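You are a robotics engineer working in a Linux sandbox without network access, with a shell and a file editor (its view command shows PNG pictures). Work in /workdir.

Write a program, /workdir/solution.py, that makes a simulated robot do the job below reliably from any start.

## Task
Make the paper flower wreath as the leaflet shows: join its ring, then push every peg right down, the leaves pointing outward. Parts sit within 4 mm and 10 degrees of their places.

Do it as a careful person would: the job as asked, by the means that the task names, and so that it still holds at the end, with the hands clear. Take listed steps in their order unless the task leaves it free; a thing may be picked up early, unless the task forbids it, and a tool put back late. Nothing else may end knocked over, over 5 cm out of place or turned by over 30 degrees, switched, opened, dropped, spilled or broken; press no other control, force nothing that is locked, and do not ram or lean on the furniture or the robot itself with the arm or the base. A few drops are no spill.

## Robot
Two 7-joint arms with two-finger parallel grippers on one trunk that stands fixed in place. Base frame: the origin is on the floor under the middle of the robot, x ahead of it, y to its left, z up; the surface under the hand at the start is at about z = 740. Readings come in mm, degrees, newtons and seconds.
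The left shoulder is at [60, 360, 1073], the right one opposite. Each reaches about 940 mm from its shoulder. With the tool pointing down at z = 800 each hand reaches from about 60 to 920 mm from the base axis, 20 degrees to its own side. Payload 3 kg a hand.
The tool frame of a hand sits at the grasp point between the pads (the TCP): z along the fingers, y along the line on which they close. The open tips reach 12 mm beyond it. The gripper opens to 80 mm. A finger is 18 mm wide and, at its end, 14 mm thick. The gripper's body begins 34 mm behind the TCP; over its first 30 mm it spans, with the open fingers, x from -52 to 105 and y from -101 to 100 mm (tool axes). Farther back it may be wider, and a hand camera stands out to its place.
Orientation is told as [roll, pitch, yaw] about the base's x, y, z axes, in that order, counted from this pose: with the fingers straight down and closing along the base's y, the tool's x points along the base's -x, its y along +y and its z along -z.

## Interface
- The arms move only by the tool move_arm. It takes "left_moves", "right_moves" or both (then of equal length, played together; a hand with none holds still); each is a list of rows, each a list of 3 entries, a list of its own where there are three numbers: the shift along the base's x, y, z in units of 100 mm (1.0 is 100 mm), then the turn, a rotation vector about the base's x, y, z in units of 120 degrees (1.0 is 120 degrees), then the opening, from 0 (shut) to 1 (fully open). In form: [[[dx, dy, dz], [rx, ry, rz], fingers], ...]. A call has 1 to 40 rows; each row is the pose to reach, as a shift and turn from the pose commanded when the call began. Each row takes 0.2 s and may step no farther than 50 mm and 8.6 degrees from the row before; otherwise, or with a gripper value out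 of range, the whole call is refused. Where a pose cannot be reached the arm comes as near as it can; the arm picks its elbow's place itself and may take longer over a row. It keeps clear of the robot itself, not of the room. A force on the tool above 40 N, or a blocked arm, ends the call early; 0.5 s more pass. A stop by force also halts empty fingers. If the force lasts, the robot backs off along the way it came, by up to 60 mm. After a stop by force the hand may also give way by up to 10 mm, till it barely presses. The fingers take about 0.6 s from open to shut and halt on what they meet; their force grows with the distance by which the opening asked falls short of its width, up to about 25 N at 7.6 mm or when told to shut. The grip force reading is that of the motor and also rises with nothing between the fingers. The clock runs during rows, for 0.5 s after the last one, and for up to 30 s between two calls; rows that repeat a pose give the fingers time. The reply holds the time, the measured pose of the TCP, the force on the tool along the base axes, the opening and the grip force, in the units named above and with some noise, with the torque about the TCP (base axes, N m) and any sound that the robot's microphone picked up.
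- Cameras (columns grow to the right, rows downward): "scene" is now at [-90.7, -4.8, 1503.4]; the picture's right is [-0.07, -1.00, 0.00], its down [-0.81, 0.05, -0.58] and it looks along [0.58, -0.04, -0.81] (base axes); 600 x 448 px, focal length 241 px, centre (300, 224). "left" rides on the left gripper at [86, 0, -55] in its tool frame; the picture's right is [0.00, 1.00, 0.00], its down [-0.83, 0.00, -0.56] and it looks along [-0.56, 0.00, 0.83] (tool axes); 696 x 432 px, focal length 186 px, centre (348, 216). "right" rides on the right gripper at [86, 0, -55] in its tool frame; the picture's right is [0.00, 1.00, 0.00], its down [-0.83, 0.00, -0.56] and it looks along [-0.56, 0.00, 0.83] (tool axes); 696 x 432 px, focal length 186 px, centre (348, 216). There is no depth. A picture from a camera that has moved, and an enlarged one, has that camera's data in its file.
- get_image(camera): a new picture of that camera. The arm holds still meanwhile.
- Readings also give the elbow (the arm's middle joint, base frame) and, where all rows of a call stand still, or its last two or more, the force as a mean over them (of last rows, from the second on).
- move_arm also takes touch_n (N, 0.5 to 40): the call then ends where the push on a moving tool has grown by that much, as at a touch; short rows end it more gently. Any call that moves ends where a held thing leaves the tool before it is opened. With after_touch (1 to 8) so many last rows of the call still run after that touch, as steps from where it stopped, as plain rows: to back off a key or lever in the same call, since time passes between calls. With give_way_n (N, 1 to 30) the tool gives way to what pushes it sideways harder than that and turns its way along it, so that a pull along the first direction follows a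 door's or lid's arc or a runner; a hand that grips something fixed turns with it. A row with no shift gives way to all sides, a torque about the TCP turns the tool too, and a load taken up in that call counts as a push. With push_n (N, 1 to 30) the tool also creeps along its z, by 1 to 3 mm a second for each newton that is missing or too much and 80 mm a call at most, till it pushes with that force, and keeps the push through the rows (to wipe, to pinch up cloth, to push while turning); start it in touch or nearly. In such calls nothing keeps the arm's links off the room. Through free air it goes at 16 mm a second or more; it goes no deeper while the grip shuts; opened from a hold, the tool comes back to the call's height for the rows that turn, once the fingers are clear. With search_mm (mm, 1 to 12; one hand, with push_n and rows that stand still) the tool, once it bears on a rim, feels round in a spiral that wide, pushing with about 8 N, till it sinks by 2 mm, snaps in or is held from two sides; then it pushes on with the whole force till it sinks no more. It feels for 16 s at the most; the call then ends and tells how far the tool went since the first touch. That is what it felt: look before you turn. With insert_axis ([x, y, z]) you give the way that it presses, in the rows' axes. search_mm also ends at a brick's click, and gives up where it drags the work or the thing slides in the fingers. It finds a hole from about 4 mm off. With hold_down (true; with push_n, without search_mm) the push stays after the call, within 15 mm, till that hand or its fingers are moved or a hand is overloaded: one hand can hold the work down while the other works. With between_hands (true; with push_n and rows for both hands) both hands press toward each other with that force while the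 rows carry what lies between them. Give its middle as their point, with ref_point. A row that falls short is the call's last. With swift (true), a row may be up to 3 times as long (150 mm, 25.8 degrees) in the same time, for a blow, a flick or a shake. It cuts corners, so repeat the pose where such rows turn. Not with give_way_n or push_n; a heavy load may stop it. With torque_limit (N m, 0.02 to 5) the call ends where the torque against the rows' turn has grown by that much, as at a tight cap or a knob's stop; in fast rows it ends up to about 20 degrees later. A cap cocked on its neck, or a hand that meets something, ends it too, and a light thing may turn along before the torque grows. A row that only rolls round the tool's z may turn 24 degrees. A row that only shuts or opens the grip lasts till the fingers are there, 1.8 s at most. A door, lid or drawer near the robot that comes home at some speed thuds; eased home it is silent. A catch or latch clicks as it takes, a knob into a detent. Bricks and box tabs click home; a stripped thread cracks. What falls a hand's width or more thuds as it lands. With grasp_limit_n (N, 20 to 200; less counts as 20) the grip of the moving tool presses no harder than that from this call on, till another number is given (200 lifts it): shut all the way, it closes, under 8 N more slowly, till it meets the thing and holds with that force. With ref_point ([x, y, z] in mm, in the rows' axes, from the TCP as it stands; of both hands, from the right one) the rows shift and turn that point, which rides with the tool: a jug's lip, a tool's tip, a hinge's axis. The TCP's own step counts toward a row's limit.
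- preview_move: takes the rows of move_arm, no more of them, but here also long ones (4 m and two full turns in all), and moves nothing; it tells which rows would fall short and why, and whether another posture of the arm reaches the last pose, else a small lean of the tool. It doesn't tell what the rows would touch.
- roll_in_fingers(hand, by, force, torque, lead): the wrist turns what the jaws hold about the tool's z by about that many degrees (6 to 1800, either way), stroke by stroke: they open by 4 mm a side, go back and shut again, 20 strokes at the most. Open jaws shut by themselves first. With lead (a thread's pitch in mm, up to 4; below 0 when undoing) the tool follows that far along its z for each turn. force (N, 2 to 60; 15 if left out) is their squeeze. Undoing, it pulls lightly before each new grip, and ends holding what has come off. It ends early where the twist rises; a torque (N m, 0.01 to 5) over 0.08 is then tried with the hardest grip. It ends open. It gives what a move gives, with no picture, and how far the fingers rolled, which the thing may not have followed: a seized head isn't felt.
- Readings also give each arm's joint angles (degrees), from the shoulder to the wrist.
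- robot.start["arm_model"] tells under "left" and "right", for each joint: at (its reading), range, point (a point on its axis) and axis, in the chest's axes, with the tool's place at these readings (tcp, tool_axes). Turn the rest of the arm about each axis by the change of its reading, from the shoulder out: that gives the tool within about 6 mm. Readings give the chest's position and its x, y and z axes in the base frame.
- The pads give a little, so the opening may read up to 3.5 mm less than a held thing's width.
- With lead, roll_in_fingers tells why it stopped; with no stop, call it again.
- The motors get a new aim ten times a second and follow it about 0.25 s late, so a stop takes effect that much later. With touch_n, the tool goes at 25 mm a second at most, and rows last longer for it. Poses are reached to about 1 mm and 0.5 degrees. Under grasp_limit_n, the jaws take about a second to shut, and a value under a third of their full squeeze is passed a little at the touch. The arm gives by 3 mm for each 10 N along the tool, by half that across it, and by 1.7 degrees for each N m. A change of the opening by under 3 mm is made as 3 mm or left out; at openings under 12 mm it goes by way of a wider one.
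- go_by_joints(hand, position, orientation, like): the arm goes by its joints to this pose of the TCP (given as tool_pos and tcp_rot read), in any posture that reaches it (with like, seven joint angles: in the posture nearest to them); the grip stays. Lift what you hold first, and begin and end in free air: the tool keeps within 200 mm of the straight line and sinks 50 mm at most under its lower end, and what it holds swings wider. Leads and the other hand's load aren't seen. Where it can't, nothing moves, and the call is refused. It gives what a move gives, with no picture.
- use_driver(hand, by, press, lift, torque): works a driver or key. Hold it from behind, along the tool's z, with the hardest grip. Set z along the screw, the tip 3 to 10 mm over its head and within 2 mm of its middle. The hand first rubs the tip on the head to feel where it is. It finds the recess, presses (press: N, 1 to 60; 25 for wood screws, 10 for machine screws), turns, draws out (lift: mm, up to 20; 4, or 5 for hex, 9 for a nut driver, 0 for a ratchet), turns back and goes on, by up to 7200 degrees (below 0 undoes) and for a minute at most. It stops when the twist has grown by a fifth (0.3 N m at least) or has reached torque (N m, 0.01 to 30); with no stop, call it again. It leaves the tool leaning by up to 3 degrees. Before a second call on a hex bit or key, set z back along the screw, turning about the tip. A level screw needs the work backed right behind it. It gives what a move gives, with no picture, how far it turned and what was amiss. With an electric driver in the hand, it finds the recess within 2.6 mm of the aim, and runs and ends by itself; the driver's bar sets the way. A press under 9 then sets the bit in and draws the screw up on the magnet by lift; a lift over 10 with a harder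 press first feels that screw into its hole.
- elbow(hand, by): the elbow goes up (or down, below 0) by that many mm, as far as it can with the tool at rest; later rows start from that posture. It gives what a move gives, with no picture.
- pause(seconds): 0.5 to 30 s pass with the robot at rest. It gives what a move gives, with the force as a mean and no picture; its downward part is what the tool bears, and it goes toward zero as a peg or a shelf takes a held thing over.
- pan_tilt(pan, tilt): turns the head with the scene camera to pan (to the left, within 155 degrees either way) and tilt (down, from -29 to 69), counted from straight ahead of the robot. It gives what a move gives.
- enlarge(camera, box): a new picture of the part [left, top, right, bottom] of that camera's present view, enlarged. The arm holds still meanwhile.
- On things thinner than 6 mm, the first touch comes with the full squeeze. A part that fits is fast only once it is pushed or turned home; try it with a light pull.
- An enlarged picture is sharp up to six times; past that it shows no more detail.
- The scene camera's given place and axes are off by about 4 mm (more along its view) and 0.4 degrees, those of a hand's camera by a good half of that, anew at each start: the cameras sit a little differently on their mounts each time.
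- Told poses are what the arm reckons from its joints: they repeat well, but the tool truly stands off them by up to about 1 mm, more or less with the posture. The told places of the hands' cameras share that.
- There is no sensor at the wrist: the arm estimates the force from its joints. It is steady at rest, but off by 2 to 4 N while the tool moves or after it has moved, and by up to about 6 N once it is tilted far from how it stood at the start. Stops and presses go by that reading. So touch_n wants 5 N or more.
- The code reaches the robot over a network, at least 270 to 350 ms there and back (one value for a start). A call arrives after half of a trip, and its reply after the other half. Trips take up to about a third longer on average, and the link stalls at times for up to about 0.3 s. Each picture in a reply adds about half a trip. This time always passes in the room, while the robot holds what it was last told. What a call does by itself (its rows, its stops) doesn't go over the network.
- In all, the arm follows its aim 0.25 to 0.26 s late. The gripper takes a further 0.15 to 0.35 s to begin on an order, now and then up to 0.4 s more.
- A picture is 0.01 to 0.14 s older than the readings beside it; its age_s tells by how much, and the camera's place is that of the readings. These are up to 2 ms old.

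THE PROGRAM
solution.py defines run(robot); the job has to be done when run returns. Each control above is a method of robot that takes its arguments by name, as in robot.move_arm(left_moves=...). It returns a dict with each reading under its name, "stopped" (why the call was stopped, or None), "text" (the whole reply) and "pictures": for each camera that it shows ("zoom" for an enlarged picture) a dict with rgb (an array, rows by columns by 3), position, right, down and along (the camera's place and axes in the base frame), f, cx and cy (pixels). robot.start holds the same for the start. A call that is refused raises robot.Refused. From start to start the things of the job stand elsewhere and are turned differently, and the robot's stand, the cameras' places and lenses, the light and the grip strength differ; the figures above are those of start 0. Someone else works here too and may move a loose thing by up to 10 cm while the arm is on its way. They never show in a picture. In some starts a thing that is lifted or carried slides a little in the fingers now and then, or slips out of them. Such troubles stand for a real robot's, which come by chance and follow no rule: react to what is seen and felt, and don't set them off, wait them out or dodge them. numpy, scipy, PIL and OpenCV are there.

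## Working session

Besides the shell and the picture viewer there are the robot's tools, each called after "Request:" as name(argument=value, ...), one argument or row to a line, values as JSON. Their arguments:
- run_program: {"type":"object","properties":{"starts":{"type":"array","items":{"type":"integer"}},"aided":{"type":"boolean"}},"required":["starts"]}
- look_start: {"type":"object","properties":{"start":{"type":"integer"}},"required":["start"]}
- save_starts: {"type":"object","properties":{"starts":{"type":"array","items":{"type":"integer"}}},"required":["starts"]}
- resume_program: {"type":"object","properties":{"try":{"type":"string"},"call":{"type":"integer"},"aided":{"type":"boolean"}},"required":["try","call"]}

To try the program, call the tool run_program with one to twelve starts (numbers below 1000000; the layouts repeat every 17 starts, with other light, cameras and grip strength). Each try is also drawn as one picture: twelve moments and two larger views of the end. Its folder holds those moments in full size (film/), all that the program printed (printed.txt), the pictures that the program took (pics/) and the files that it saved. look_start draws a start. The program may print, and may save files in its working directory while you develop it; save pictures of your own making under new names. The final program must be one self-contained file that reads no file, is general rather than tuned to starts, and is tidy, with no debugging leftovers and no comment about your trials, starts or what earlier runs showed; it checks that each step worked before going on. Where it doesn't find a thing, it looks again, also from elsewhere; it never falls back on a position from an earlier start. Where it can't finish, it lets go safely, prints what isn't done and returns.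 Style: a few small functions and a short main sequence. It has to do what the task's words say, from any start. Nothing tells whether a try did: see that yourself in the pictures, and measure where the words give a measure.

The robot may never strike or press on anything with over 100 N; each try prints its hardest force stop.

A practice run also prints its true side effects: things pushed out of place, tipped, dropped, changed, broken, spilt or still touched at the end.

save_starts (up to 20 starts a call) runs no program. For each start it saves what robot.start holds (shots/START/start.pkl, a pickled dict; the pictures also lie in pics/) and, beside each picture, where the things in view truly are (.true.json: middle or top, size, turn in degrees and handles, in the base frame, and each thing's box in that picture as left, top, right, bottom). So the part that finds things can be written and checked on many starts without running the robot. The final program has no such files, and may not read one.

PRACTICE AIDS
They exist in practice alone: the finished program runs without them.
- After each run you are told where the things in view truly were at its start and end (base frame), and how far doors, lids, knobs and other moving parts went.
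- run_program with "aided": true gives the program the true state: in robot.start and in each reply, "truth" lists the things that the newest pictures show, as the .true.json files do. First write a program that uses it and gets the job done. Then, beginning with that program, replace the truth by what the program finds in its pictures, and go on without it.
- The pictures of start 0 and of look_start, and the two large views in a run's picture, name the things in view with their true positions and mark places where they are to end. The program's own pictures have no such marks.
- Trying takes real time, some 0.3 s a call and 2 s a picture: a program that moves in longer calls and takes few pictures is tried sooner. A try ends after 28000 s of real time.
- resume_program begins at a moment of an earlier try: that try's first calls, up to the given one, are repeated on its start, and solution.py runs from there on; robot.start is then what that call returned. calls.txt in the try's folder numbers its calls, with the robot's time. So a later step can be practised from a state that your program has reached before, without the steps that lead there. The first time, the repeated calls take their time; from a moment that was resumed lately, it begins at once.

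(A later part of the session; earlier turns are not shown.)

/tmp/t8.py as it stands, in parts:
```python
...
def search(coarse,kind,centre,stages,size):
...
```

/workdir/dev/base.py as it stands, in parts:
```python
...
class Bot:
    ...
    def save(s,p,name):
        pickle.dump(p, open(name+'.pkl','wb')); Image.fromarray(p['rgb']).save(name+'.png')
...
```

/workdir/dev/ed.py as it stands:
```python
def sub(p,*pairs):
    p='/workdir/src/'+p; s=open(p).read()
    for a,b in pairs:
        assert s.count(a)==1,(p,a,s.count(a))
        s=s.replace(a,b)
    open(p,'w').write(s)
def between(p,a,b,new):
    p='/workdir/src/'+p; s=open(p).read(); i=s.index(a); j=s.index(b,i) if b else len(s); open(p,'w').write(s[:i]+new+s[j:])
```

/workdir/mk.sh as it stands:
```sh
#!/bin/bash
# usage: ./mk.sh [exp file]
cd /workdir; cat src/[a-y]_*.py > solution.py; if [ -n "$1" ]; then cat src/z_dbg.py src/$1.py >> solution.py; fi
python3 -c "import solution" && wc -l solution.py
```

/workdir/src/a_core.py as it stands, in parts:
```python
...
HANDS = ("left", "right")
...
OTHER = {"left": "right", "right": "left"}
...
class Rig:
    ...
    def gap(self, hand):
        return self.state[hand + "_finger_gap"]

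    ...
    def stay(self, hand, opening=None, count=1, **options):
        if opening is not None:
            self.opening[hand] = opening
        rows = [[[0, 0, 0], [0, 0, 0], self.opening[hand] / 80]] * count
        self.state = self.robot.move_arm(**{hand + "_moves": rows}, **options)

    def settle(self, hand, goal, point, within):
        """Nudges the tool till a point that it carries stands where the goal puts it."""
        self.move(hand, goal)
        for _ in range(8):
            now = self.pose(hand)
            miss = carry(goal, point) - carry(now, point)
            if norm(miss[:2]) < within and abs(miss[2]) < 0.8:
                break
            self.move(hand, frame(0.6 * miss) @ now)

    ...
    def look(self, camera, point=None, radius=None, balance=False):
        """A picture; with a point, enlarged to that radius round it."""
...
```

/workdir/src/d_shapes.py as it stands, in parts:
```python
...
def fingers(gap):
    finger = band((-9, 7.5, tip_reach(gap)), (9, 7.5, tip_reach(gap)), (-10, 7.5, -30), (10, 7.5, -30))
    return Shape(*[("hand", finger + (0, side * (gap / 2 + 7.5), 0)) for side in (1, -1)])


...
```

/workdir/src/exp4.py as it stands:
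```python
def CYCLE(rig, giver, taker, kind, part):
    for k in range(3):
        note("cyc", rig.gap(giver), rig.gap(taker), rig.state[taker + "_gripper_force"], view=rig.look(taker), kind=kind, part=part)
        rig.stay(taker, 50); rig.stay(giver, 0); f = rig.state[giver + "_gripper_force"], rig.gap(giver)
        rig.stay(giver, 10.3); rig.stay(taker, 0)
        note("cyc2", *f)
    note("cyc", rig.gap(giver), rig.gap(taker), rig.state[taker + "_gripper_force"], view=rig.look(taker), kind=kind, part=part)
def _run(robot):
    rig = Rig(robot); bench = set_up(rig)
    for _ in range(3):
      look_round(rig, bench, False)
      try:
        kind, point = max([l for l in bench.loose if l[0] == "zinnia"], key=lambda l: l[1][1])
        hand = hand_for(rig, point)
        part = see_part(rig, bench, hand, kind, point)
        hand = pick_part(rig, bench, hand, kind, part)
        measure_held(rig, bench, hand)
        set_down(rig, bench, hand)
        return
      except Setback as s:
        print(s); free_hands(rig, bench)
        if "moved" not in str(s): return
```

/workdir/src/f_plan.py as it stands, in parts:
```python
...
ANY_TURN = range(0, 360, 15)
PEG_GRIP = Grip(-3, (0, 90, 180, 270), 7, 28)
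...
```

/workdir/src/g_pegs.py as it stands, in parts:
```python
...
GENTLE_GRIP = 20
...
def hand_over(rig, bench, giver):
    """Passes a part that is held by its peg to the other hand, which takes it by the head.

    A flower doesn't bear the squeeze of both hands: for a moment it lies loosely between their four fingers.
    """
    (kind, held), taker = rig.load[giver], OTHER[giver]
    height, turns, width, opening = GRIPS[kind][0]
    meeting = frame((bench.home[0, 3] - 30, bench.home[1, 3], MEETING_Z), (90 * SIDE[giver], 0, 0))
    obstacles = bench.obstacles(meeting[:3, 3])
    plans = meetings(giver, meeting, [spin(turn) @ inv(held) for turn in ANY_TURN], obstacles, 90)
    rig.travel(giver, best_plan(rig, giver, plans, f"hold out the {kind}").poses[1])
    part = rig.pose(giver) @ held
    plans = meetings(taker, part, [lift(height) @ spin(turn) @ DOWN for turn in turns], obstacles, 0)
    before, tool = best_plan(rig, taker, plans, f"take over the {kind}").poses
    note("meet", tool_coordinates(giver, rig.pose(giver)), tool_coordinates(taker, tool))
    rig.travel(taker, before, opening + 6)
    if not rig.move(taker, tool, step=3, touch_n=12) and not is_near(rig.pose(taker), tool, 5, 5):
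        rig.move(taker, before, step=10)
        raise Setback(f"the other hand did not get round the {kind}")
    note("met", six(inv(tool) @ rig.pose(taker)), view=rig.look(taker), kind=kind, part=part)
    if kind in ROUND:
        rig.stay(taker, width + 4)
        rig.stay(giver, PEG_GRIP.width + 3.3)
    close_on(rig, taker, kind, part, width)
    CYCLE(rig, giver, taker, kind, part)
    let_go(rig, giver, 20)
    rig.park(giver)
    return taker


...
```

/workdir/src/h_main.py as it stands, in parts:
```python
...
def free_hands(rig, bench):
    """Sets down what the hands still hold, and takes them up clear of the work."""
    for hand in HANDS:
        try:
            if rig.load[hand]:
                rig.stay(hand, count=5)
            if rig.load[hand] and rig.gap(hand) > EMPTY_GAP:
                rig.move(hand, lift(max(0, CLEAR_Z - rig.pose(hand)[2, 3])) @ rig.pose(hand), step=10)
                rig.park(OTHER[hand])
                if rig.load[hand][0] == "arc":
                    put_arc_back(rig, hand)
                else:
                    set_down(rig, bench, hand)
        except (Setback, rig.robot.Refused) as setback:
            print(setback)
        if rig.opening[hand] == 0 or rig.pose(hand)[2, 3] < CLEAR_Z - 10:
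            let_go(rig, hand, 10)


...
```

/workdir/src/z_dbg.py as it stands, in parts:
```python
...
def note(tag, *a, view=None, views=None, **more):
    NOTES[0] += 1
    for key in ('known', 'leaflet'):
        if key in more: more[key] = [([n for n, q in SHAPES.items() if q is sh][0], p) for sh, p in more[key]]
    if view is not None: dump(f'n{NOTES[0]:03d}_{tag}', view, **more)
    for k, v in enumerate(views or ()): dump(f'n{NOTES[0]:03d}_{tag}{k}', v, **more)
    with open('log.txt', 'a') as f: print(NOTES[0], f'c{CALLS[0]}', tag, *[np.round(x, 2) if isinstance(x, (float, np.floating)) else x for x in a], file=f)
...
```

```bash
cd /workdir; for n in 88 100 106; do sed -n ${n}p runs/026_start20/spy.txt | sed 's/.*\])//' | cut -c1-330; done; python3 - <<'E'
import glob,re,collections
# peak grip force on held flowers in normal runs
for f in sorted(glob.glob('/workdir/runs/02[013]*/spy.txt')):
    v=[]
    for l in open(f):
        m=re.search(r"\('[lr]', \d+, \[[^\]]*\], \[[^\]]*\], \[[^\]]*\], ([\d.]+), ([\d.]+)",l)
        if m and 40<float(m[1])<47 and int(l.split()[0])>420: v.append((float(m[2]),float(m[1])))
    if v: print(f.split('/')[3],len(v),sorted(v)[-3:],min(x[1] for x in v),end=' | ')
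E
```

```text
 stopped in row 1 (left hand): the held thing left the tool; the commanded pose is now the measured one
 heard: crack | stopped in row 1 (left hand): the held thing left the tool; the commanded pose is now the measured one
 stopped in row 1 (left hand): the held thing left the tool; the commanded pose is now the measured one
020_start0 102 [(19.5, 46.2), (19.5, 46.2), (19.6, 46.2)] 44.8 | 020_start2 159 [(21.2, 44.9), (21.5, 45.1), (21.8, 45.1)] 44.7 | 020_start6 1 [(21.3, 45.9)] 45.9 | 021_start1 147 [(18.2, 46.2), (18.2, 46.2), (18.4, 46.1)] 44.9 | 021_start13 42 [(18.5, 45.0), (18.5, 46.0), (18.5, 46.2)] 45.0 | 021_start3 75 [(20.1, 46.0), (20.2, 44.9), (20.5, 44.9)] 44.9 | 021_start4 4 [(0.1, 40.3), (0.1, 40.3), (0.2, 40.3)] 40.3 | 021_start6 140 [(22.5, 45.9), (22.6, 45.9), (22.6, 45.9)] 44.8 | 023_start10 148 [(19.0, 46.1), (19.0, 46.1), (19.1, 46.1)] 45.1 | 023_start12 157 [(20.3, 46.0), (20.4, 46.0), (20.4, 46.0)] 44.9 | 023_start13 158 [(19.1, 45.0), (19.2, 45.0), (19.6, 45.0)] 45.0 | 023_start15 152 [(20.7, 44.7), (20.7, 44.9), (20.7, 44.9)] 44.4 | 023_start4 160 [(19.8, 46.0), (19.8, 46.0), (19.8, 46.0)] 44.8 | 023_start5 174 [(18.5, 44.9), (18.5, 44.9), (18.8, 42.7)] 42.7 | 023_start7 165 [(18.5, 44.9), (18.6, 44.9), (18.7, 44.9)] 44.9 | 023_start9 184 [(20.2, 44.8), (20.3, 44.8), (20.3, 45.2)] 44.8 | 
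```

```bash
cd /workdir; grep -H -A3 "set_down" runs/021*/log.txt | grep -E "set_down|part" | cut -c6-170 | awk '{ if ($NF>60) print }' | head -20; ls runs/025_start71/film; python3 - <<'E'
from PIL import Image
import glob
ims=[]
for s in (3,20,71,88):
    fs=sorted(glob.glob(f'/workdir/runs/025_start{s}/film/*'))
    im=Image.open(fs[11]).convert('RGB'); print(fs[11],im.size)
    ims.append(im.crop((240,190,360,290)).resize((480,400),Image.LANCZOS))
M=Image.new('RGB',(1920,400))
for k,i in enumerate(ims): M.paste(i,(480*k,0))
M.save('/tmp/m.png')
E
```

```text
021_start3/log.txt:158 c678 set_down [ 420.85 -169.74  767.12] [ 416.65 -170.17  775.66   -0.     -0.02  -34.37] 105.79
021_start3/log.txt-160 c696 part right zinnia 1288.57 [ 465.75 -158.2   789.79    3.23 -148.75   14.64] 147.55
021_start3/log.txt:164 c705 set_down [ 534.85 -250.74  767.12] [ 531.88 -253.44  775.71   45.     24.23  -24.38] 105.71
021_start3/log.txt-166 c725 part right zinnia 1527.79 [ 550.9  -235.73  792.54    1.6  -179.57    0.17] 179.56
021_start3/log.txt:170 c733 set_down [ 474.85 -181.74  767.12] [ 474.47 -185.36  776.17   90.     34.37    0.04] 105.75
021_start4/log.txt-168 c685 part left sprig 1909.12 [583.34  -6.25 791.91  97.47 139.36   1.75] 170.0
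021_start6/log.txt-278 c1104 part right bow 1016.27 [ 562.5  -221.98  750.6    47.8    48.83   80.58] 62.04
021_start6/log.txt-284 c1129 part right bow 959.75 [ 664.61 -301.93  750.1    47.51   48.14   80.81] 61.4
021_start6/log.txt-291 c1154 part right bow 1416.07 [ 607.19 -230.65  764.35   74.98   75.35   65.78] 97.93
021_start6/log.txt-297 c1178 part right bow 979.87 [ 594.81 -338.81  750.19   48.     48.34   80.87] 61.81
021_start9/log.txt:15 c59 set_down [ 676.65 -140.46  769.31] [ 677.02 -143.86  775.1   105.     33.2     8.91] 105.64
021_start9/log.txt-18 c76 part right zinnia 1436.54 [ 670.33 -115.83  794.97    1.33 -179.31    0.87] 179.12
021_start9/log.txt:22 c84 set_down [ 502.65 -134.46  769.31] [ 498.94 -134.19  776.83    0.      0.01  -34.37] 105.67
00_0s.png
01_7s.png
02_29s.png
03_43s.png
04_54s.png
05_65s.png
06_87s.png
07_97s.png
08_110s.png
09_122s.png
10_147s.png
11_156s.png
/workdir/runs/025_start3/film/11_190s.png (640, 400)
/workdir/runs/025_start20/film/11_126s.png (640, 400)
/workdir/runs/025_start71/film/11_156s.png (640, 400)
/workdir/runs/025_start88/film/11_153s.png (640, 400)
```

View /tmp/m.png

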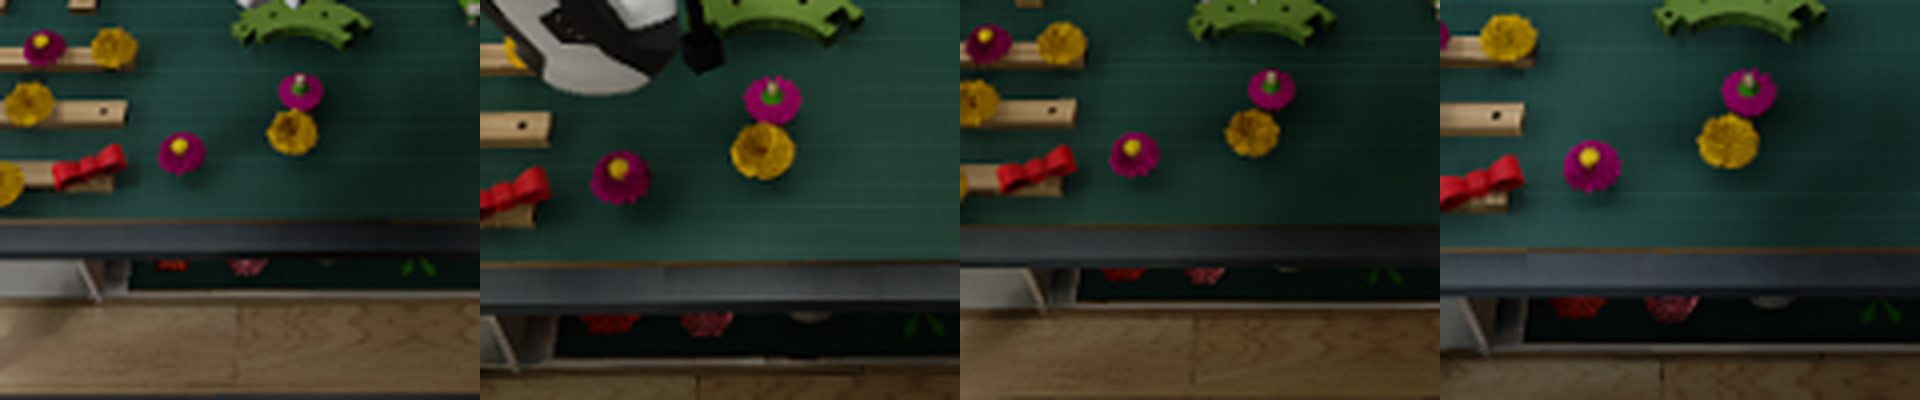

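```bash
cd /workdir
python3 - <<'E'
exec(open('dev/ed.py').read())
sub('g_pegs.py',("for turn in ANY_TURN], obstacles, 90)","for turn in ANY_TURN], obstacles, 0)"),("for turn in turns], obstacles, 0)","for turn in turns], obstacles, 90)"),
("""        rig.stay(taker, width + 4)
        rig.stay(giver, PEG_GRIP.width + 3.3)
""","""        rig.stay(taker, width + 2.5, grasp_limit_n=GENTLE_GRIP)
        rig.swap_grips(giver, PEG_GRIP.width + 5.5)
"""))
sub('a_core.py',("    def settle(",'''    def swap_grips(self, giver, opening):
        """Opens this hand and shuts the other at the same moment."""
        self.opening = {giver: opening, OTHER[giver]: 0}
        rows = {hand + "_moves": [[[0, 0, 0], [0, 0, 0], self.opening[hand] / 80]] for hand in HANDS}
        self.state = self.robot.move_arm(**rows)

    def settle('''))
s=open('src/exp4.py').read()
s='''def CYCLE(rig, giver, taker, kind, part):
    out = []
    for k in range(4):
        note("cyc", rig.gap(giver), rig.gap(taker), rig.state[taker + "_gripper_force"], view=rig.look(taker), kind=kind, part=part)
        out.append(f"{rig.gap(taker)}/{rig.state[taker + '_gripper_force']:.0f}")
        if k == 3 or rig.gap(taker) < 30: break
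        rig.swap_grips(taker, 48.5); out.append(f"({rig.gap(giver)}/{rig.state[giver + '_gripper_force']:.0f})")
        rig.swap_grips(giver, 12.5); rig.stay(taker, 0)
    print(*out)
'''+s[s.index('def _run'):]
open('src/exp4.py','w').write(s)
E
./mk.sh exp4
```

```text
1414 solution.py
```

Request:
run_program(
  starts=[37,20,71,88],
)

```text
start 37: the program ran to its end; ended at 149 s after 87 calls; force stops 0; side effects: none; picture: runs/027_start37/film.png
truly, at the start (base frame, mm): wreath arc middle [376.0, -269.0, 758.0], turned -90.0 degrees; wreath arc middle [451.0, -269.0, 758.0], turned -90.0 degrees; wreath arc middle [526.0, -269.0, 758.0], turned -90.0 degrees; leaf sprig middle [693.0, 346.0, 749.0], turned 84.0 degrees; leaf sprig middle [672.0, 232.0, 753.0], turned 114.0 degrees; leaf sprig middle [619.0, -187.0, 764.0], turned -11.0 degrees; leaf sprig middle [654.0, -316.0, 761.0], turned 167.0 degrees; paper zinnia middle [377.0, 487.0, 762.0], turned -141.0 degrees; paper marigold middle [355.0, 322.0, 771.0], turned -54.0 degrees; paper zinnia middle [453.0, 390.0, 772.0], turned -90.0 degrees; paper marigold middle [417.0, 28.0, 771.0], turned -132.0 degrees; paper zinnia middle [392.0, 142.0, 771.0], turned 128.0 degrees; paper marigold middle [453.0, 312.0, 772.0], turned -90.0 degrees; paper zinnia middle [531.0, 312.0, 772.0], turned -90.0 degrees; paper marigold middle [531.0, 234.0, 772.0], turned -90.0 degrees; ribbon bow middle [375.0, 234.0, 768.0], turned -67.0 degrees
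truly, at the end (base frame, mm): wreath arc middle [376.0, -269.0, 758.0], turned -90.0 degrees; wreath arc middle [451.0, -269.0, 758.0], turned -90.0 degrees; wreath arc middle [526.0, -269.0, 758.0], turned -90.0 degrees; leaf sprig middle [693.0, 346.0, 749.0], turned 84.0 degrees; leaf sprig middle [672.0, 232.0, 753.0], turned 114.0 degrees; leaf sprig middle [619.0, -187.0, 764.0], turned -11.0 degrees; leaf sprig middle [654.0, -316.0, 761.0], turned 167.0 degrees; paper zinnia middle [413.0, -137.0, 771.0], turned 60.0 degrees; paper marigold middle [355.0, 322.0, 771.0], turned -54.0 degrees; paper zinnia middle [453.0, 390.0, 772.0], turned -90.0 degrees; paper marigold middle [417.0, 28.0, 771.0], turned -132.0 degrees; paper zinnia middle [392.0, 142.0, 771.0], turned 128.0 degrees; paper marigold middle [453.0, 312.0, 772.0], turned -90.0 degrees; paper zinnia middle [531.0, 312.0, 772.0], turned -90.0 degrees; paper marigold middle [531.0, 234.0, 772.0], turned -90.0 degrees; ribbon bow middle [375.0, 234.0, 768.0], turned -68.0 degrees
45.4/21 (7.0/22) 44.8/21 (7.0/22) 44.8/21 (7.0/22) 44.8/22

start 20: the program ran to its end; ended at 164 s after 89 calls; force stops 0; side effects: none; picture: runs/027_start20/film.png
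truly, at the start (base frame, mm): wreath arc middle [376.0, -269.0, 758.0], turned -90.0 degrees; wreath arc middle [451.0, -269.0, 758.0], turned -90.0 degrees; wreath arc middle [526.0, -269.0, 758.0], turned -90.0 degrees; leaf sprig middle [693.0, 346.0, 749.0], turned 84.0 degrees; leaf sprig middle [672.0, 232.0, 753.0], turned 114.0 degrees; leaf sprig middle [619.0, -187.0, 764.0], turned -11.0 degrees; leaf sprig middle [654.0, -316.0, 761.0], turned 167.0 degrees; paper zinnia middle [377.0, 487.0, 762.0], turned -141.0 degrees; paper marigold middle [355.0, 322.0, 771.0], turned -54.0 degrees; paper zinnia middle [453.0, 390.0, 772.0], turned -90.0 degrees; paper marigold middle [417.0, 28.0, 771.0], turned -132.0 degrees; paper zinnia middle [392.0, 142.0, 771.0], turned 128.0 degrees; paper marigold middle [453.0, 312.0, 772.0], turned -90.0 degrees; paper zinnia middle [531.0, 312.0, 772.0], turned -90.0 degrees; paper marigold middle [531.0, 234.0, 772.0], turned -90.0 degrees; ribbon bow middle [375.0, 234.0, 768.0], turned -67.0 degrees
truly, at the end (base frame, mm): wreath arc middle [376.0, -269.0, 758.0], turned -90.0 degrees; wreath arc middle [451.0, -269.0, 758.0], turned -90.0 degrees; wreath arc middle [526.0, -269.0, 758.0], turned -90.0 degrees; leaf sprig middle [693.0, 346.0, 749.0], turned 84.0 degrees; leaf sprig middle [672.0, 232.0, 753.0], turned 114.0 degrees; leaf sprig middle [619.0, -187.0, 764.0], turned -11.0 degrees; leaf sprig middle [654.0, -316.0, 761.0], turned 167.0 degrees; paper zinnia middle [586.0, -135.0, 771.0], turned 30.0 degrees; paper marigold middle [355.0, 322.0, 771.0], turned -54.0 degrees; paper zinnia middle [453.0, 390.0, 772.0], turned -90.0 degrees; paper marigold middle [417.0, 28.0, 771.0], turned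 -132.0 degrees; paper zinnia middle [392.0, 142.0, 771.0], turned 128.0 degrees; paper marigold middle [453.0, 312.0, 772.0], turned -90.0 degrees; paper zinnia middle [531.0, 312.0, 772.0], turned -90.0 degrees; paper marigold middle [531.0, 234.0, 772.0], turned -90.0 degrees; ribbon bow middle [375.0, 234.0, 768.0], turned -68.0 degrees
45.4/20 (7.0/28) 44.8/20 (7.0/28) 44.8/20 (7.0/29) 44.8/19

start 71: the program ran to its end; ended at 148 s after 89 calls; force stops 0; side effects: none; picture: runs/027_start71/film.png
truly, at the start (base frame, mm): wreath arc middle [376.0, -269.0, 758.0], turned -90.0 degrees; wreath arc middle [451.0, -269.0, 758.0], turned -90.0 degrees; wreath arc middle [526.0, -269.0, 758.0], turned -90.0 degrees; leaf sprig middle [693.0, 346.0, 749.0], turned 84.0 degrees; leaf sprig middle [672.0, 232.0, 753.0], turned 114.0 degrees; leaf sprig middle [619.0, -187.0, 764.0], turned -11.0 degrees; leaf sprig middle [654.0, -316.0, 761.0], turned 167.0 degrees; paper zinnia middle [377.0, 487.0, 762.0], turned -141.0 degrees; paper marigold middle [355.0, 322.0, 771.0], turned -54.0 degrees; paper zinnia middle [453.0, 390.0, 772.0], turned -90.0 degrees; paper marigold middle [417.0, 28.0, 771.0], turned -132.0 degrees; paper zinnia middle [392.0, 142.0, 771.0], turned 128.0 degrees; paper marigold middle [453.0, 312.0, 772.0], turned -90.0 degrees; paper zinnia middle [531.0, 312.0, 772.0], turned -90.0 degrees; paper marigold middle [531.0, 234.0, 772.0], turned -90.0 degrees; ribbon bow middle [375.0, 234.0, 768.0], turned -67.0 degrees
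truly, at the end (base frame, mm): wreath arc middle [376.0, -269.0, 758.0], turned -90.0 degrees; wreath arc middle [451.0, -269.0, 758.0], turned -90.0 degrees; wreath arc middle [526.0, -269.0, 758.0], turned -90.0 degrees; leaf sprig middle [693.0, 346.0, 749.0], turned 84.0 degrees; leaf sprig middle [672.0, 232.0, 753.0], turned 114.0 degrees; leaf sprig middle [619.0, -187.0, 764.0], turned -11.0 degrees; leaf sprig middle [654.0, -316.0, 761.0], turned 167.0 degrees; paper zinnia middle [403.0, -137.0, 771.0], turned 30.0 degrees; paper marigold middle [355.0, 322.0, 771.0], turned -54.0 degrees; paper zinnia middle [453.0, 390.0, 772.0], turned -90.0 degrees; paper marigold middle [417.0, 28.0, 771.0], turned -132.0 degrees; paper zinnia middle [392.0, 142.0, 771.0], turned 128.0 degrees; paper marigold middle [453.0, 312.0, 772.0], turned -90.0 degrees; paper zinnia middle [531.0, 312.0, 772.0], turned -90.0 degrees; paper marigold middle [531.0, 234.0, 772.0], turned -90.0 degrees; ribbon bow middle [375.0, 234.0, 768.0], turned -68.0 degrees
44.9/19 (6.9/25) 44.9/20 (6.9/29) 44.9/20 (6.9/25) 44.9/20

start 88: the program ran to its end; ended at 152 s after 89 calls; force stops 0; side effects: none; picture: runs/027_start88/film.png
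truly, at the start (base frame, mm): wreath arc middle [375.0, -270.0, 758.0], turned -90.0 degrees; wreath arc middle [450.0, -270.0, 758.0], turned -90.0 degrees; wreath arc middle [525.0, -270.0, 758.0], turned -90.0 degrees; leaf sprig middle [693.0, 346.0, 749.0], turned 84.0 degrees; leaf sprig middle [672.0, 232.0, 753.0], turned 114.0 degrees; leaf sprig middle [619.0, -188.0, 764.0], turned -11.0 degrees; leaf sprig middle [654.0, -316.0, 761.0], turned 167.0 degrees; paper zinnia middle [377.0, 487.0, 762.0], turned -141.0 degrees; paper marigold middle [355.0, 322.0, 771.0], turned -54.0 degrees; paper zinnia middle [453.0, 390.0, 772.0], turned -90.0 degrees; paper marigold middle [417.0, 28.0, 771.0], turned -132.0 degrees; paper zinnia middle [392.0, 142.0, 771.0], turned 128.0 degrees; paper marigold middle [453.0, 312.0, 772.0], turned -90.0 degrees; paper zinnia middle [531.0, 312.0, 772.0], turned -90.0 degrees; paper marigold middle [531.0, 234.0, 772.0], turned -90.0 degrees; ribbon bow middle [375.0, 234.0, 768.0], turned -67.0 degrees
truly, at the end (base frame, mm): wreath arc middle [375.0, -270.0, 758.0], turned -90.0 degrees; wreath arc middle [450.0, -270.0, 758.0], turned -90.0 degrees; wreath arc middle [525.0, -269.0, 758.0], turned -90.0 degrees; leaf sprig middle [693.0, 346.0, 749.0], turned 84.0 degrees; leaf sprig middle [672.0, 232.0, 753.0], turned 114.0 degrees; leaf sprig middle [619.0, -188.0, 764.0], turned -11.0 degrees; leaf sprig middle [654.0, -316.0, 761.0], turned 167.0 degrees; paper zinnia middle [404.0, -136.0, 771.0], turned 105.0 degrees; paper marigold middle [355.0, 322.0, 771.0], turned -54.0 degrees; paper zinnia middle [453.0, 390.0, 772.0], turned -90.0 degrees; paper marigold middle [417.0, 28.0, 771.0], turned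 -132.0 degrees; paper zinnia middle [392.0, 142.0, 771.0], turned 128.0 degrees; paper marigold middle [453.0, 312.0, 772.0], turned -90.0 degrees; paper zinnia middle [531.0, 312.0, 772.0], turned -90.0 degrees; paper marigold middle [531.0, 234.0, 772.0], turned -90.0 degrees; ribbon bow middle [375.0, 234.0, 768.0], turned -68.0 degrees
45.4/19 (7.0/30) 45.1/18 (7.0/29) 45.1/19 (6.7/28) 44.8/19
```

```bash
cd /workdir
python3 - <<'E'
exec(open('dev/ed.py').read())
sub('g_pegs.py',("    CYCLE(rig, giver, taker, kind, part)\n",""),
("A flower doesn't bear the squeeze of both hands: for a moment it lies loosely between their four fingers.","A flower doesn't bear the squeeze of both hands, so they swap grips at once, with one finger under its head."))
sub('h_main.py',("rig.stay(hand, count=5)","rig.stay(hand, 0, count=5)"))
E
./mk.sh exp0
```

```text
1390 solution.py
```

Request:
run_program(
  starts=[17,18,19,105,23,25,28,31,33],
)

```text
start 17: the program ran to its end; ended at 1410 s after 865 calls; force stops 0; side effects: none; picture: runs/028_start17/film.png
truly, at the start (base frame, mm): wreath arc middle [325.0, -320.0, 758.0], turned -90.0 degrees; wreath arc middle [400.0, -320.0, 758.0], turned -90.0 degrees; wreath arc middle [475.0, -320.0, 758.0], turned -90.0 degrees; leaf sprig middle [571.0, 356.0, 764.0], turned 101.0 degrees; leaf sprig middle [660.0, 307.0, 749.0], turned 176.0 degrees; leaf sprig middle [621.0, -183.0, 754.0], turned -25.0 degrees; leaf sprig middle [580.0, -438.0, 754.0], turned -175.0 degrees; paper zinnia middle [325.0, 340.0, 772.0], turned -90.0 degrees; paper marigold middle [325.0, 262.0, 772.0], turned -90.0 degrees; paper zinnia middle [403.0, 340.0, 772.0], turned -90.0 degrees; paper marigold middle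 [325.0, 184.0, 772.0], turned -90.0 degrees; paper zinnia middle [403.0, 184.0, 772.0], turned -90.0 degrees; paper marigold middle [403.0, 262.0, 772.0], turned -90.0 degrees; paper zinnia middle [481.0, 262.0, 772.0], turned -90.0 degrees; paper marigold middle [300.0, 71.0, 771.0], turned -49.0 degrees; ribbon bow middle [487.0, 381.0, 766.0], turned -107.0 degrees
truly, at the end (base frame, mm): wreath arc middle [452.0, -103.0, 758.0], turned -179.0 degrees; wreath arc middle [378.0, -22.0, 758.0], turned 91.0 degrees; wreath arc middle [459.0, 52.0, 758.0], turned 1.0 degrees; leaf sprig middle [370.0, 58.0, 769.0], turned 136.0 degrees; leaf sprig middle [539.0, 60.0, 769.0], turned 46.0 degrees; leaf sprig middle [541.0, -109.0, 769.0], turned -44.0 degrees; paper zinnia middle [426.0, -111.0, 776.0], turned -169.0 degrees; paper marigold middle [372.0, -220.0, 771.0], turned 158.0 degrees; paper zinnia middle [540.0, -55.0, 776.0], turned 131.0 degrees; paper marigold middle [371.0, -58.0, 776.0], turned -69.0 degrees; paper zinnia middle [485.0, 60.0, 776.0], turned -155.0 degrees; paper marigold middle [539.0, 6.0, 776.0], turned -159.0 degrees; paper zinnia middle [371.0, 4.0, 776.0], turned 145.0 degrees; paper marigold middle [424.0, 59.0, 776.0], turned -100.0 degrees; ribbon bow middle [487.0, 381.0, 766.0], turned -107.0 degrees; wreath project board middle [450.0, -25.0, 751.0], turned -90.0 degrees
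Trying again: the marigold has moved.
Trying again: no way to put the marigold in as it is held.
Trying again: row 1 steps farther than a row can; nothing moved.
Trying again: row 1 steps farther than a row can; nothing moved.
Trying again: row 1 steps farther than a row can; nothing moved.
Trying again: row 1 steps farther than a row can; nothing moved.
Trying again: row 1 steps farther than a row can; nothing moved.
Trying again: row 1 steps farther than a row can; nothing moved.
Trying again: row 1 steps farther than a row can; nothing moved.
Trying again: row 1 steps farther than a row can; nothing moved.
Not in place: marigold, bow

start 18: the program ran to its end; ended at 1886 s after 1143 calls; force stops 0; side effects: none; picture: runs/028_start18/film.png
truly, at the start (base frame, mm): wreath arc middle [326.0, -319.0, 758.0], turned -90.0 degrees; wreath arc middle [401.0, -319.0, 758.0], turned -90.0 degrees; wreath arc middle [476.0, -319.0, 758.0], turned -90.0 degrees; leaf sprig middle [560.0, 325.0, 764.0], turned 57.0 degrees; leaf sprig middle [739.0, 343.0, 749.0], turned 8.0 degrees; leaf sprig middle [619.0, -237.0, 760.0], turned 177.0 degrees; leaf sprig middle [590.0, -404.0, 758.0], turned -158.0 degrees; paper zinnia middle [295.0, 373.0, 766.0], turned -157.0 degrees; paper marigold middle [325.0, 262.0, 772.0], turned -90.0 degrees; paper zinnia middle [403.0, 340.0, 772.0], turned -90.0 degrees; paper marigold middle [351.0, 168.0, 771.0], turned 148.0 degrees; paper zinnia middle [297.0, 75.0, 771.0], turned 35.0 degrees; paper marigold middle [403.0, 262.0, 772.0], turned -90.0 degrees; paper zinnia middle [481.0, 262.0, 772.0], turned -90.0 degrees; paper marigold middle [443.0, 166.0, 771.0], turned -136.0 degrees; ribbon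 bow middle [481.0, 340.0, 767.0], turned -90.0 degrees
truly, at the end (base frame, mm): wreath arc middle [452.0, -99.0, 758.0], turned -180.0 degrees; wreath arc middle [379.0, -18.0, 758.0], turned 90.0 degrees; wreath arc middle [460.0, 55.0, 758.0], turned 0.0 degrees; leaf sprig middle [541.0, 63.0, 769.0], turned 45.0 degrees; leaf sprig middle [371.0, 62.0, 769.0], turned 135.0 degrees; leaf sprig middle [541.0, -106.0, 769.0], turned -45.0 degrees; leaf sprig middle [373.0, -107.0, 771.0], turned -135.0 degrees; paper zinnia middle [426.0, -106.0, 776.0], turned 27.0 degrees; paper marigold middle [488.0, -106.0, 776.0], turned 4.0 degrees; paper zinnia middle [540.0, -52.0, 776.0], turned -141.0 degrees; paper marigold middle [372.0, -54.0, 776.0], turned -72.0 degrees; paper zinnia middle [372.0, 8.0, 776.0], turned 119.0 degrees; paper marigold middle [540.0, 9.0, 776.0], turned -144.0 degrees; paper zinnia middle [486.0, 62.0, 776.0], turned 60.0 degrees; paper marigold middle [425.0, 62.0, 776.0], turned -116.0 degrees; ribbon bow middle [591.0, -21.0, 771.0], turned 90.0 degrees
Trying again: the sprig's peg did not go down.
Trying again: the left hand did not get to [455. -24. 855.].
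The wreath is done.

start 19: the program ran to its end; ended at 1623 s after 952 calls; force stops 0; side effects: none; picture: runs/028_start19/film.png
truly, at the start (base frame, mm): wreath arc middle [325.0, -170.0, 758.0], turned -90.0 degrees; wreath arc middle [400.0, -170.0, 758.0], turned -90.0 degrees; wreath arc middle [475.0, -170.0, 758.0], turned -90.0 degrees; leaf sprig middle [580.0, 441.0, 758.0], turned 21.0 degrees; leaf sprig middle [788.0, 394.0, 749.0], turned 60.0 degrees; leaf sprig middle [621.0, -101.0, 753.0], turned 113.0 degrees; leaf sprig middle [609.0, -232.0, 758.0], turned 75.0 degrees; paper zinnia middle [325.0, 490.0, 772.0], turned -90.0 degrees; paper marigold middle [325.0, 412.0, 772.0], turned -90.0 degrees; paper zinnia middle [403.0, 490.0, 772.0], turned -90.0 degrees; paper marigold middle [311.0, 34.0, 771.0], turned 41.0 degrees; paper zinnia middle [294.0, 169.0, 771.0], turned 76.0 degrees; paper marigold middle [403.0, 412.0, 772.0], turned -90.0 degrees; paper zinnia middle [316.0, 279.0, 771.0], turned -115.0 degrees; paper marigold middle [441.0, 338.0, 771.0], turned 26.0 degrees; ribbon bow middle [480.0, 529.0, 766.0], turned -16.0 degrees
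truly, at the end (base frame, mm): wreath arc middle [455.0, 48.0, 758.0], turned -178.0 degrees; wreath arc middle [379.0, 128.0, 758.0], turned 92.0 degrees; wreath arc middle [458.0, 203.0, 758.0], turned 2.0 degrees; leaf sprig middle [538.0, 213.0, 770.0], turned 47.0 degrees; leaf sprig middle [369.0, 207.0, 769.0], turned 137.0 degrees; leaf sprig middle [544.0, 44.0, 769.0], turned -43.0 degrees; leaf sprig middle [375.0, 38.0, 769.0], turned -133.0 degrees; paper zinnia middle [429.0, 41.0, 776.0], turned -3.0 degrees; paper marigold middle [490.0, 42.0, 776.0], turned -76.0 degrees; paper zinnia middle [542.0, 98.0, 776.0], turned 131.0 degrees; paper marigold middle [374.0, 92.0, 776.0], turned 153.0 degrees; paper zinnia middle [372.0, 153.0, 776.0], turned -48.0 degrees; paper marigold middle [540.0, 159.0, 776.0], turned -159.0 degrees; paper zinnia middle [484.0, 211.0, 776.0], turned 121.0 degrees; paper marigold middle [423.0, 209.0, 776.0], turned -16.0 degrees; ribbon bow middle [591.0, 129.0, 771.0], turned 93.0 degrees
The wreath is done.

start 105: the program ran to its end; ended at 1537 s after 935 calls; force stops 0; side effects: none; picture: runs/028_start105/film.png
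truly, at the start (base frame, mm): wreath arc middle [376.0, -269.0, 758.0], turned -90.0 degrees; wreath arc middle [451.0, -269.0, 758.0], turned -90.0 degrees; wreath arc middle [526.0, -269.0, 758.0], turned -90.0 degrees; leaf sprig middle [693.0, 346.0, 749.0], turned 84.0 degrees; leaf sprig middle [672.0, 232.0, 753.0], turned 114.0 degrees; leaf sprig middle [619.0, -187.0, 764.0], turned -11.0 degrees; leaf sprig middle [654.0, -316.0, 761.0], turned 167.0 degrees; paper zinnia middle [377.0, 487.0, 762.0], turned -141.0 degrees; paper marigold middle [355.0, 322.0, 771.0], turned -54.0 degrees; paper zinnia middle [453.0, 390.0, 772.0], turned -90.0 degrees; paper marigold middle [417.0, 28.0, 771.0], turned -132.0 degrees; paper zinnia middle [392.0, 142.0, 771.0], turned 128.0 degrees; paper marigold middle [453.0, 312.0, 772.0], turned -90.0 degrees; paper zinnia middle [531.0, 312.0, 772.0], turned -90.0 degrees; paper marigold middle [531.0, 234.0, 772.0], turned -90.0 degrees; ribbon bow middle [375.0, 234.0, 768.0], turned -67.0 degrees
truly, at the end (base frame, mm): wreath arc middle [501.0, -52.0, 758.0], turned -179.0 degrees; wreath arc middle [427.0, 29.0, 758.0], turned 91.0 degrees; wreath arc middle [508.0, 103.0, 758.0], turned 1.0 degrees; leaf sprig middle [418.0, 109.0, 769.0], turned 136.0 degrees; leaf sprig middle [588.0, 112.0, 769.0], turned 45.0 degrees; leaf sprig middle [590.0, -58.0, 769.0], turned -44.0 degrees; leaf sprig middle [421.0, -60.0, 770.0], turned -134.0 degrees; paper zinnia middle [474.0, -59.0, 776.0], turned -78.0 degrees; paper marigold middle [536.0, -59.0, 776.0], turned -48.0 degrees; paper zinnia middle [589.0, -4.0, 776.0], turned 129.0 degrees; paper marigold middle [473.0, 110.0, 776.0], turned 176.0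 degrees; paper zinnia middle [534.0, 110.0, 776.0], turned 175.0 degrees; paper marigold middle [421.0, -6.0, 776.0], turned 95.0 degrees; paper zinnia middle [420.0, 55.0, 776.0], turned 116.0 degrees; paper marigold middle [589.0, 58.0, 776.0], turned -161.0 degrees; ribbon bow middle [639.0, 27.0, 771.0], turned -89.0 degrees
The wreath is done.

start 23: the program ran to its end; ended at 838 s after 498 calls; force stops 0; side effects: none; picture: runs/028_start23/film.png
truly, at the start (base frame, mm): wreath arc middle [526.0, -319.0, 758.0], turned -90.0 degrees; wreath arc middle [601.0, -319.0, 758.0], turned -90.0 degrees; wreath arc middle [676.0, -319.0, 758.0], turned -90.0 degrees; leaf sprig middle [772.0, 317.0, 765.0], turned -90.0 degrees; leaf sprig middle [764.0, 129.0, 758.0], turned -19.0 degrees; leaf sprig middle [790.0, -191.0, 758.0], turned 38.0 degrees; leaf sprig middle [806.0, -355.0, 758.0], turned 65.0 degrees; paper zinnia middle [494.0, 335.0, 771.0], turned 149.0 degrees; paper marigold middle [525.0, 262.0, 772.0], turned -90.0 degrees; paper zinnia middle [603.0, 340.0, 772.0], turned -90.0 degrees; paper marigold middle [622.0, -112.0, 771.0], turned 72.0 degrees; paper zinnia middle [511.0, -61.0, 771.0], turned -101.0 degrees; paper marigold middle [603.0, 262.0, 772.0], turned -90.0 degrees; paper zinnia middle [681.0, 262.0, 772.0], turned -90.0 degrees; paper marigold middle [534.0, 75.0, 771.0], turned -123.0 degrees; ribbon bow middle [726.0, 365.0, 760.0], turned 92.0 degrees
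truly, at the end (base frame, mm): wreath arc middle [669.0, -119.0, 775.0], turned -177.0 degrees; wreath arc middle [592.0, -34.0, 760.0], turned 91.0 degrees; wreath arc middle [672.0, 41.0, 771.0], turned 1.0 degrees; leaf sprig middle [772.0, 317.0, 765.0], turned -90.0 degrees; leaf sprig middle [642.0, -233.0, 758.0], turned -59.0 degrees; leaf sprig middle [790.0, -191.0, 758.0], turned 38.0 degrees; leaf sprig middle [807.0, -355.0, 758.0], turned 65.0 degrees; paper zinnia middle [494.0, 335.0, 771.0], turned 149.0 degrees; paper marigold middle [525.0, 262.0, 772.0], turned -90.0 degrees; paper zinnia middle [603.0, 340.0, 772.0], turned -90.0 degrees; paper marigold middle [721.0, -188.0, 771.0], turned 58.0 degrees; paper zinnia middle [557.0, -187.0, 771.0], turned -11.0 degrees; paper marigold middle [603.0, 262.0, 772.0], turned -90.0 degrees; paper zinnia middle [681.0, 262.0, 772.0], turned -90.0 degrees; paper marigold middle [748.0, 185.0, 771.0], turned 147.0 degrees; ribbon bow middle [726.0, 365.0, 760.0], turned 92.0 degrees
Trying again: the right hand did not get to [ 633. -109.  792.].
Trying again: the arc is not where it was.
Trying again: the arc is not where it was.
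Trying again: the arc is not where it was.
Trying again: the arc is not where it was.
Trying again: the arc is not where it was.
Trying again: the arc is not where it was.
Trying again: the arc is not where it was.
Trying again: the arc is not where it was.
Trying again: the arc is not where it was.
Trying again: the arc is not where it was.
Not in place: arc, sprig, sprig, sprig, sprig, zinnia, zinnia, zinnia, zinnia, marigold, marigold, marigold, marigold, bow

start 25: the program ran to its end; ended at 1816 s after 1056 calls; force stops 0; side effects: none; picture: runs/028_start25/film.png
truly, at the start (base frame, mm): wreath arc middle [325.0, -170.0, 758.0], turned -90.0 degrees; wreath arc middle [400.0, -170.0, 758.0], turned -90.0 degrees; wreath arc middle [490.0, -201.0, 758.0], turned -91.0 degrees; leaf sprig middle [550.0, 513.0, 760.0], turned 55.0 degrees; leaf sprig middle [593.0, 312.0, 758.0], turned 39.0 degrees; leaf sprig middle [504.0, -17.0, 758.0], turned -154.0 degrees; leaf sprig middle [572.0, -230.0, 765.0], turned -90.0 degrees; paper zinnia middle [325.0, 490.0, 772.0], turned -90.0 degrees; paper marigold middle [325.0, 412.0, 772.0], turned -90.0 degrees; paper zinnia middle [403.0, 490.0, 772.0], turned -90.0 degrees; paper marigold middle [369.0, 46.0, 771.0], turned -50.0 degrees; paper zinnia middle [363.0, 328.0, 771.0], turned 10.0 degrees; paper marigold middle [403.0, 412.0, 772.0], turned -90.0 degrees; paper zinnia middle [481.0, 412.0, 772.0], turned -90.0 degrees; paper marigold middle [481.0, 334.0, 772.0], turned -90.0 degrees; ribbon bow middle [334.0, 236.0, 766.0], turned 134.0 degrees
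truly, at the end (base frame, mm): wreath arc middle [379.0, 130.0, 758.0], turned 90.0 degrees; wreath arc middle [460.0, 203.0, 758.0], turned 0.0 degrees; wreath arc middle [451.0, 48.0, 758.0], turned 180.0 degrees; leaf sprig middle [371.0, 210.0, 769.0], turned 135.0 degrees; leaf sprig middle [540.0, 210.0, 769.0], turned 45.0 degrees; leaf sprig middle [371.0, 40.0, 769.0], turned -135.0 degrees; leaf sprig middle [540.0, 41.0, 770.0], turned -45.0 degrees; paper zinnia middle [425.0, 41.0, 776.0], turned 8.0 degrees; paper marigold middle [487.0, 41.0, 776.0], turned -69.0 degrees; paper zinnia middle [540.0, 95.0, 776.0], turned 100.0 degrees; paper marigold middle [540.0, 156.0, 776.0], turned -124.0 degrees; paper zinnia middle [372.0, 156.0, 776.0], turned -101.0 degrees; paper marigold middle [372.0, 95.0, 776.0], turned -144.0 degrees; paper zinnia middle [486.0, 210.0, 776.0], turned 21.0 degrees; paper marigold middle [425.0, 210.0, 776.0], turned 7.0 degrees; ribbon bow middle [591.0, 126.0, 771.0], turned -91.0 degrees
Trying again: the marigold is not where it was.
Trying again: the hole for the marigold is not in sight.
The wreath is done.

start 28: the program ran to its end; ended at 1547 s after 920 calls; force stops 0; side effects: none; picture: runs/028_start28/film.png
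truly, at the start (base frame, mm): wreath arc middle [376.0, -319.0, 758.0], turned -90.0 degrees; wreath arc middle [451.0, -319.0, 758.0], turned -90.0 degrees; wreath arc middle [526.0, -319.0, 758.0], turned -90.0 degrees; leaf sprig middle [706.0, 311.0, 749.0], turned 47.0 degrees; leaf sprig middle [653.0, 172.0, 758.0], turned 90.0 degrees; leaf sprig middle [636.0, -176.0, 758.0], turned 134.0 degrees; leaf sprig middle [622.0, -380.0, 765.0], turned -90.0 degrees; paper zinnia middle [347.0, 333.0, 771.0], turned -150.0 degrees; paper marigold middle [345.0, 254.0, 771.0], turned -121.0 degrees; paper zinnia middle [453.0, 340.0, 772.0], turned -90.0 degrees; paper marigold middle [338.0, 54.0, 771.0], turned 13.0 degrees; paper zinnia middle [347.0, -38.0, 771.0], turned 56.0 degrees; paper marigold middle [453.0, 262.0, 772.0], turned -90.0 degrees; paper zinnia middle [531.0, 262.0, 772.0], turned -90.0 degrees; paper marigold middle [425.0, 80.0, 771.0], turned 99.0 degrees; ribbon bow middle [531.0, 340.0, 767.0], turned -90.0 degrees
truly, at the end (base frame, mm): wreath arc middle [501.0, -102.0, 758.0], turned 180.0 degrees; wreath arc middle [429.0, -20.0, 758.0], turned 89.0 degrees; wreath arc middle [511.0, 52.0, 758.0], turned -1.0 degrees; leaf sprig middle [422.0, 59.0, 770.0], turned 134.0 degrees; leaf sprig middle [591.0, 59.0, 769.0], turned 45.0 degrees; leaf sprig middle [590.0, -109.0, 771.0], turned -46.0 degrees; leaf sprig middle [421.0, -109.0, 770.0], turned -135.0 degrees; paper zinnia middle [475.0, -109.0, 776.0], turned 25.0 degrees; paper marigold middle [536.0, -110.0, 776.0], turned -116.0 degrees; paper zinnia middle [590.0, -57.0, 776.0], turned 70.0 degrees; paper marigold middle [421.0, -55.0, 776.0], turned 139.0 degrees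; paper zinnia middle [422.0, 6.0, 776.0], turned -70.0 degrees; paper marigold middle [476.0, 59.0, 776.0], turned -70.0 degrees; paper zinnia middle [537.0, 59.0, 776.0], turned 23.0 degrees; paper marigold middle [591.0, 5.0, 776.0], turned -45.0 degrees; ribbon bow middle [641.0, -27.0, 771.0], turned 90.0 degrees
The wreath is done.

start 31: the program ran to its end; ended at 1796 s after 1123 calls; force stops 0; side effects: none; picture: runs/028_start31/film.png
truly, at the start (base frame, mm): wreath arc middle [425.0, -170.0, 758.0], turned -90.0 degrees; wreath arc middle [500.0, -170.0, 758.0], turned -90.0 degrees; wreath arc middle [575.0, -170.0, 758.0], turned -90.0 degrees; leaf sprig middle [644.0, 502.0, 760.0], turned 62.0 degrees; leaf sprig middle [758.0, 380.0, 749.0], turned -2.0 degrees; leaf sprig middle [712.0, -61.0, 753.0], turned 125.0 degrees; leaf sprig middle [697.0, -245.0, 758.0], turned 85.0 degrees; paper zinnia middle [425.0, 490.0, 772.0], turned -90.0 degrees; paper marigold middle [425.0, 412.0, 772.0], turned -90.0 degrees; paper zinnia middle [503.0, 490.0, 772.0], turned -90.0 degrees; paper marigold middle [460.0, 275.0, 771.0], turned -38.0 degrees; paper zinnia middle [506.0, 45.0, 771.0], turned 146.0 degrees; paper marigold middle [503.0, 412.0, 772.0], turned -90.0 degrees; paper zinnia middle [581.0, 412.0, 772.0], turned -90.0 degrees; paper marigold middle [612.0, 344.0, 766.0], turned -29.0 degrees; ribbon bow middle [581.0, 490.0, 767.0], turned -90.0 degrees
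truly, at the end (base frame, mm): wreath arc middle [549.0, 36.0, 758.0], turned -175.0 degrees; wreath arc middle [470.0, 111.0, 758.0], turned 95.0 degrees; wreath arc middle [545.0, 191.0, 758.0], turned 5.0 degrees; leaf sprig middle [455.0, 190.0, 769.0], turned 140.0 degrees; leaf sprig middle [624.0, 204.0, 770.0], turned 50.0 degrees; leaf sprig middle [639.0, 36.0, 769.0], turned -40.0 degrees; leaf sprig middle [471.0, 22.0, 770.0], turned -130.0 degrees; paper zinnia middle [635.0, 90.0, 776.0], turned 150.0 degrees; paper marigold middle [585.0, 32.0, 776.0], turned 132.0 degrees; paper zinnia middle [461.0, 136.0, 776.0], turned 146.0 degrees; paper marigold middle [509.0, 195.0, 776.0], turned 77.0 degrees; paper zinnia middle [524.0, 26.0, 776.0], turned 61.0 degrees; paper marigold middle [466.0, 75.0, 776.0], turned -141.0 degrees; paper zinnia middle [571.0, 200.0, 776.0], turned -165.0 degrees; paper marigold middle [629.0, 151.0, 776.0], turned -98.0 degrees; ribbon bow middle [682.0, 125.0, 771.0], turned 95.0 degrees
Trying again: the zinnia has moved.
Trying again: the right hand did not get to [555. 125. 855.].
The wreath is done.

start 33: the program ran to its end; ended at 1514 s after 935 calls; force stops 0; side effects: none; picture: runs/028_start33/film.png
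truly, at the start (base frame, mm): wreath arc middle [425.0, -319.0, 758.0], turned -90.0 degrees; wreath arc middle [500.0, -319.0, 758.0], turned -90.0 degrees; wreath arc middle [575.0, -320.0, 758.0], turned -90.0 degrees; leaf sprig middle [672.0, 358.0, 764.0], turned -110.0 degrees; leaf sprig middle [681.0, 136.0, 758.0], turned -123.0 degrees; leaf sprig middle [675.0, -212.0, 764.0], turned -100.0 degrees; leaf sprig middle [714.0, -413.0, 756.0], turned -81.0 degrees; paper zinnia middle [402.0, 330.0, 771.0], turned -17.0 degrees; paper marigold middle [425.0, 262.0, 772.0], turned -90.0 degrees; paper zinnia middle [503.0, 340.0, 772.0], turned -90.0 degrees; paper marigold middle [438.0, 151.0, 771.0], turned 149.0 degrees; paper zinnia middle [477.0, 70.0, 771.0], turned 80.0 degrees; paper marigold middle [503.0, 262.0, 772.0], turned -90.0 degrees; paper zinnia middle [581.0, 262.0, 772.0], turned -90.0 degrees; paper marigold middle [581.0, 184.0, 772.0], turned -90.0 degrees; ribbon bow middle [579.0, 374.0, 766.0], turned -148.0 degrees
truly, at the end (base frame, mm): wreath arc middle [553.0, -103.0, 758.0], turned 180.0 degrees; wreath arc middle [480.0, -21.0, 758.0], turned 89.0 degrees; wreath arc middle [563.0, 51.0, 758.0], turned -1.0 degrees; leaf sprig middle [473.0, 59.0, 769.0], turned 134.0 degrees; leaf sprig middle [643.0, 58.0, 770.0], turned 45.0 degrees; leaf sprig middle [642.0, -111.0, 769.0], turned -45.0 degrees; leaf sprig middle [473.0, -109.0, 770.0], turned -136.0 degrees; paper zinnia middle [527.0, -110.0, 776.0], turned 82.0 degrees; paper marigold middle [588.0, -111.0, 776.0], turned 124.0 degrees; paper zinnia middle [643.0, -57.0, 776.0], turned 159.0 degrees; paper marigold middle [473.0, -55.0, 776.0], turned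 -41.0 degrees; paper zinnia middle [589.0, 58.0, 776.0], turned 146.0 degrees; paper marigold middle [643.0, 4.0, 776.0], turned -174.0 degrees; paper zinnia middle [474.0, 5.0, 776.0], turned 145.0 degrees; paper marigold middle [528.0, 59.0, 776.0], turned 124.0 degrees; ribbon bow middle [694.0, -27.0, 771.0], turned -91.0 degrees
The wreath is done.
```

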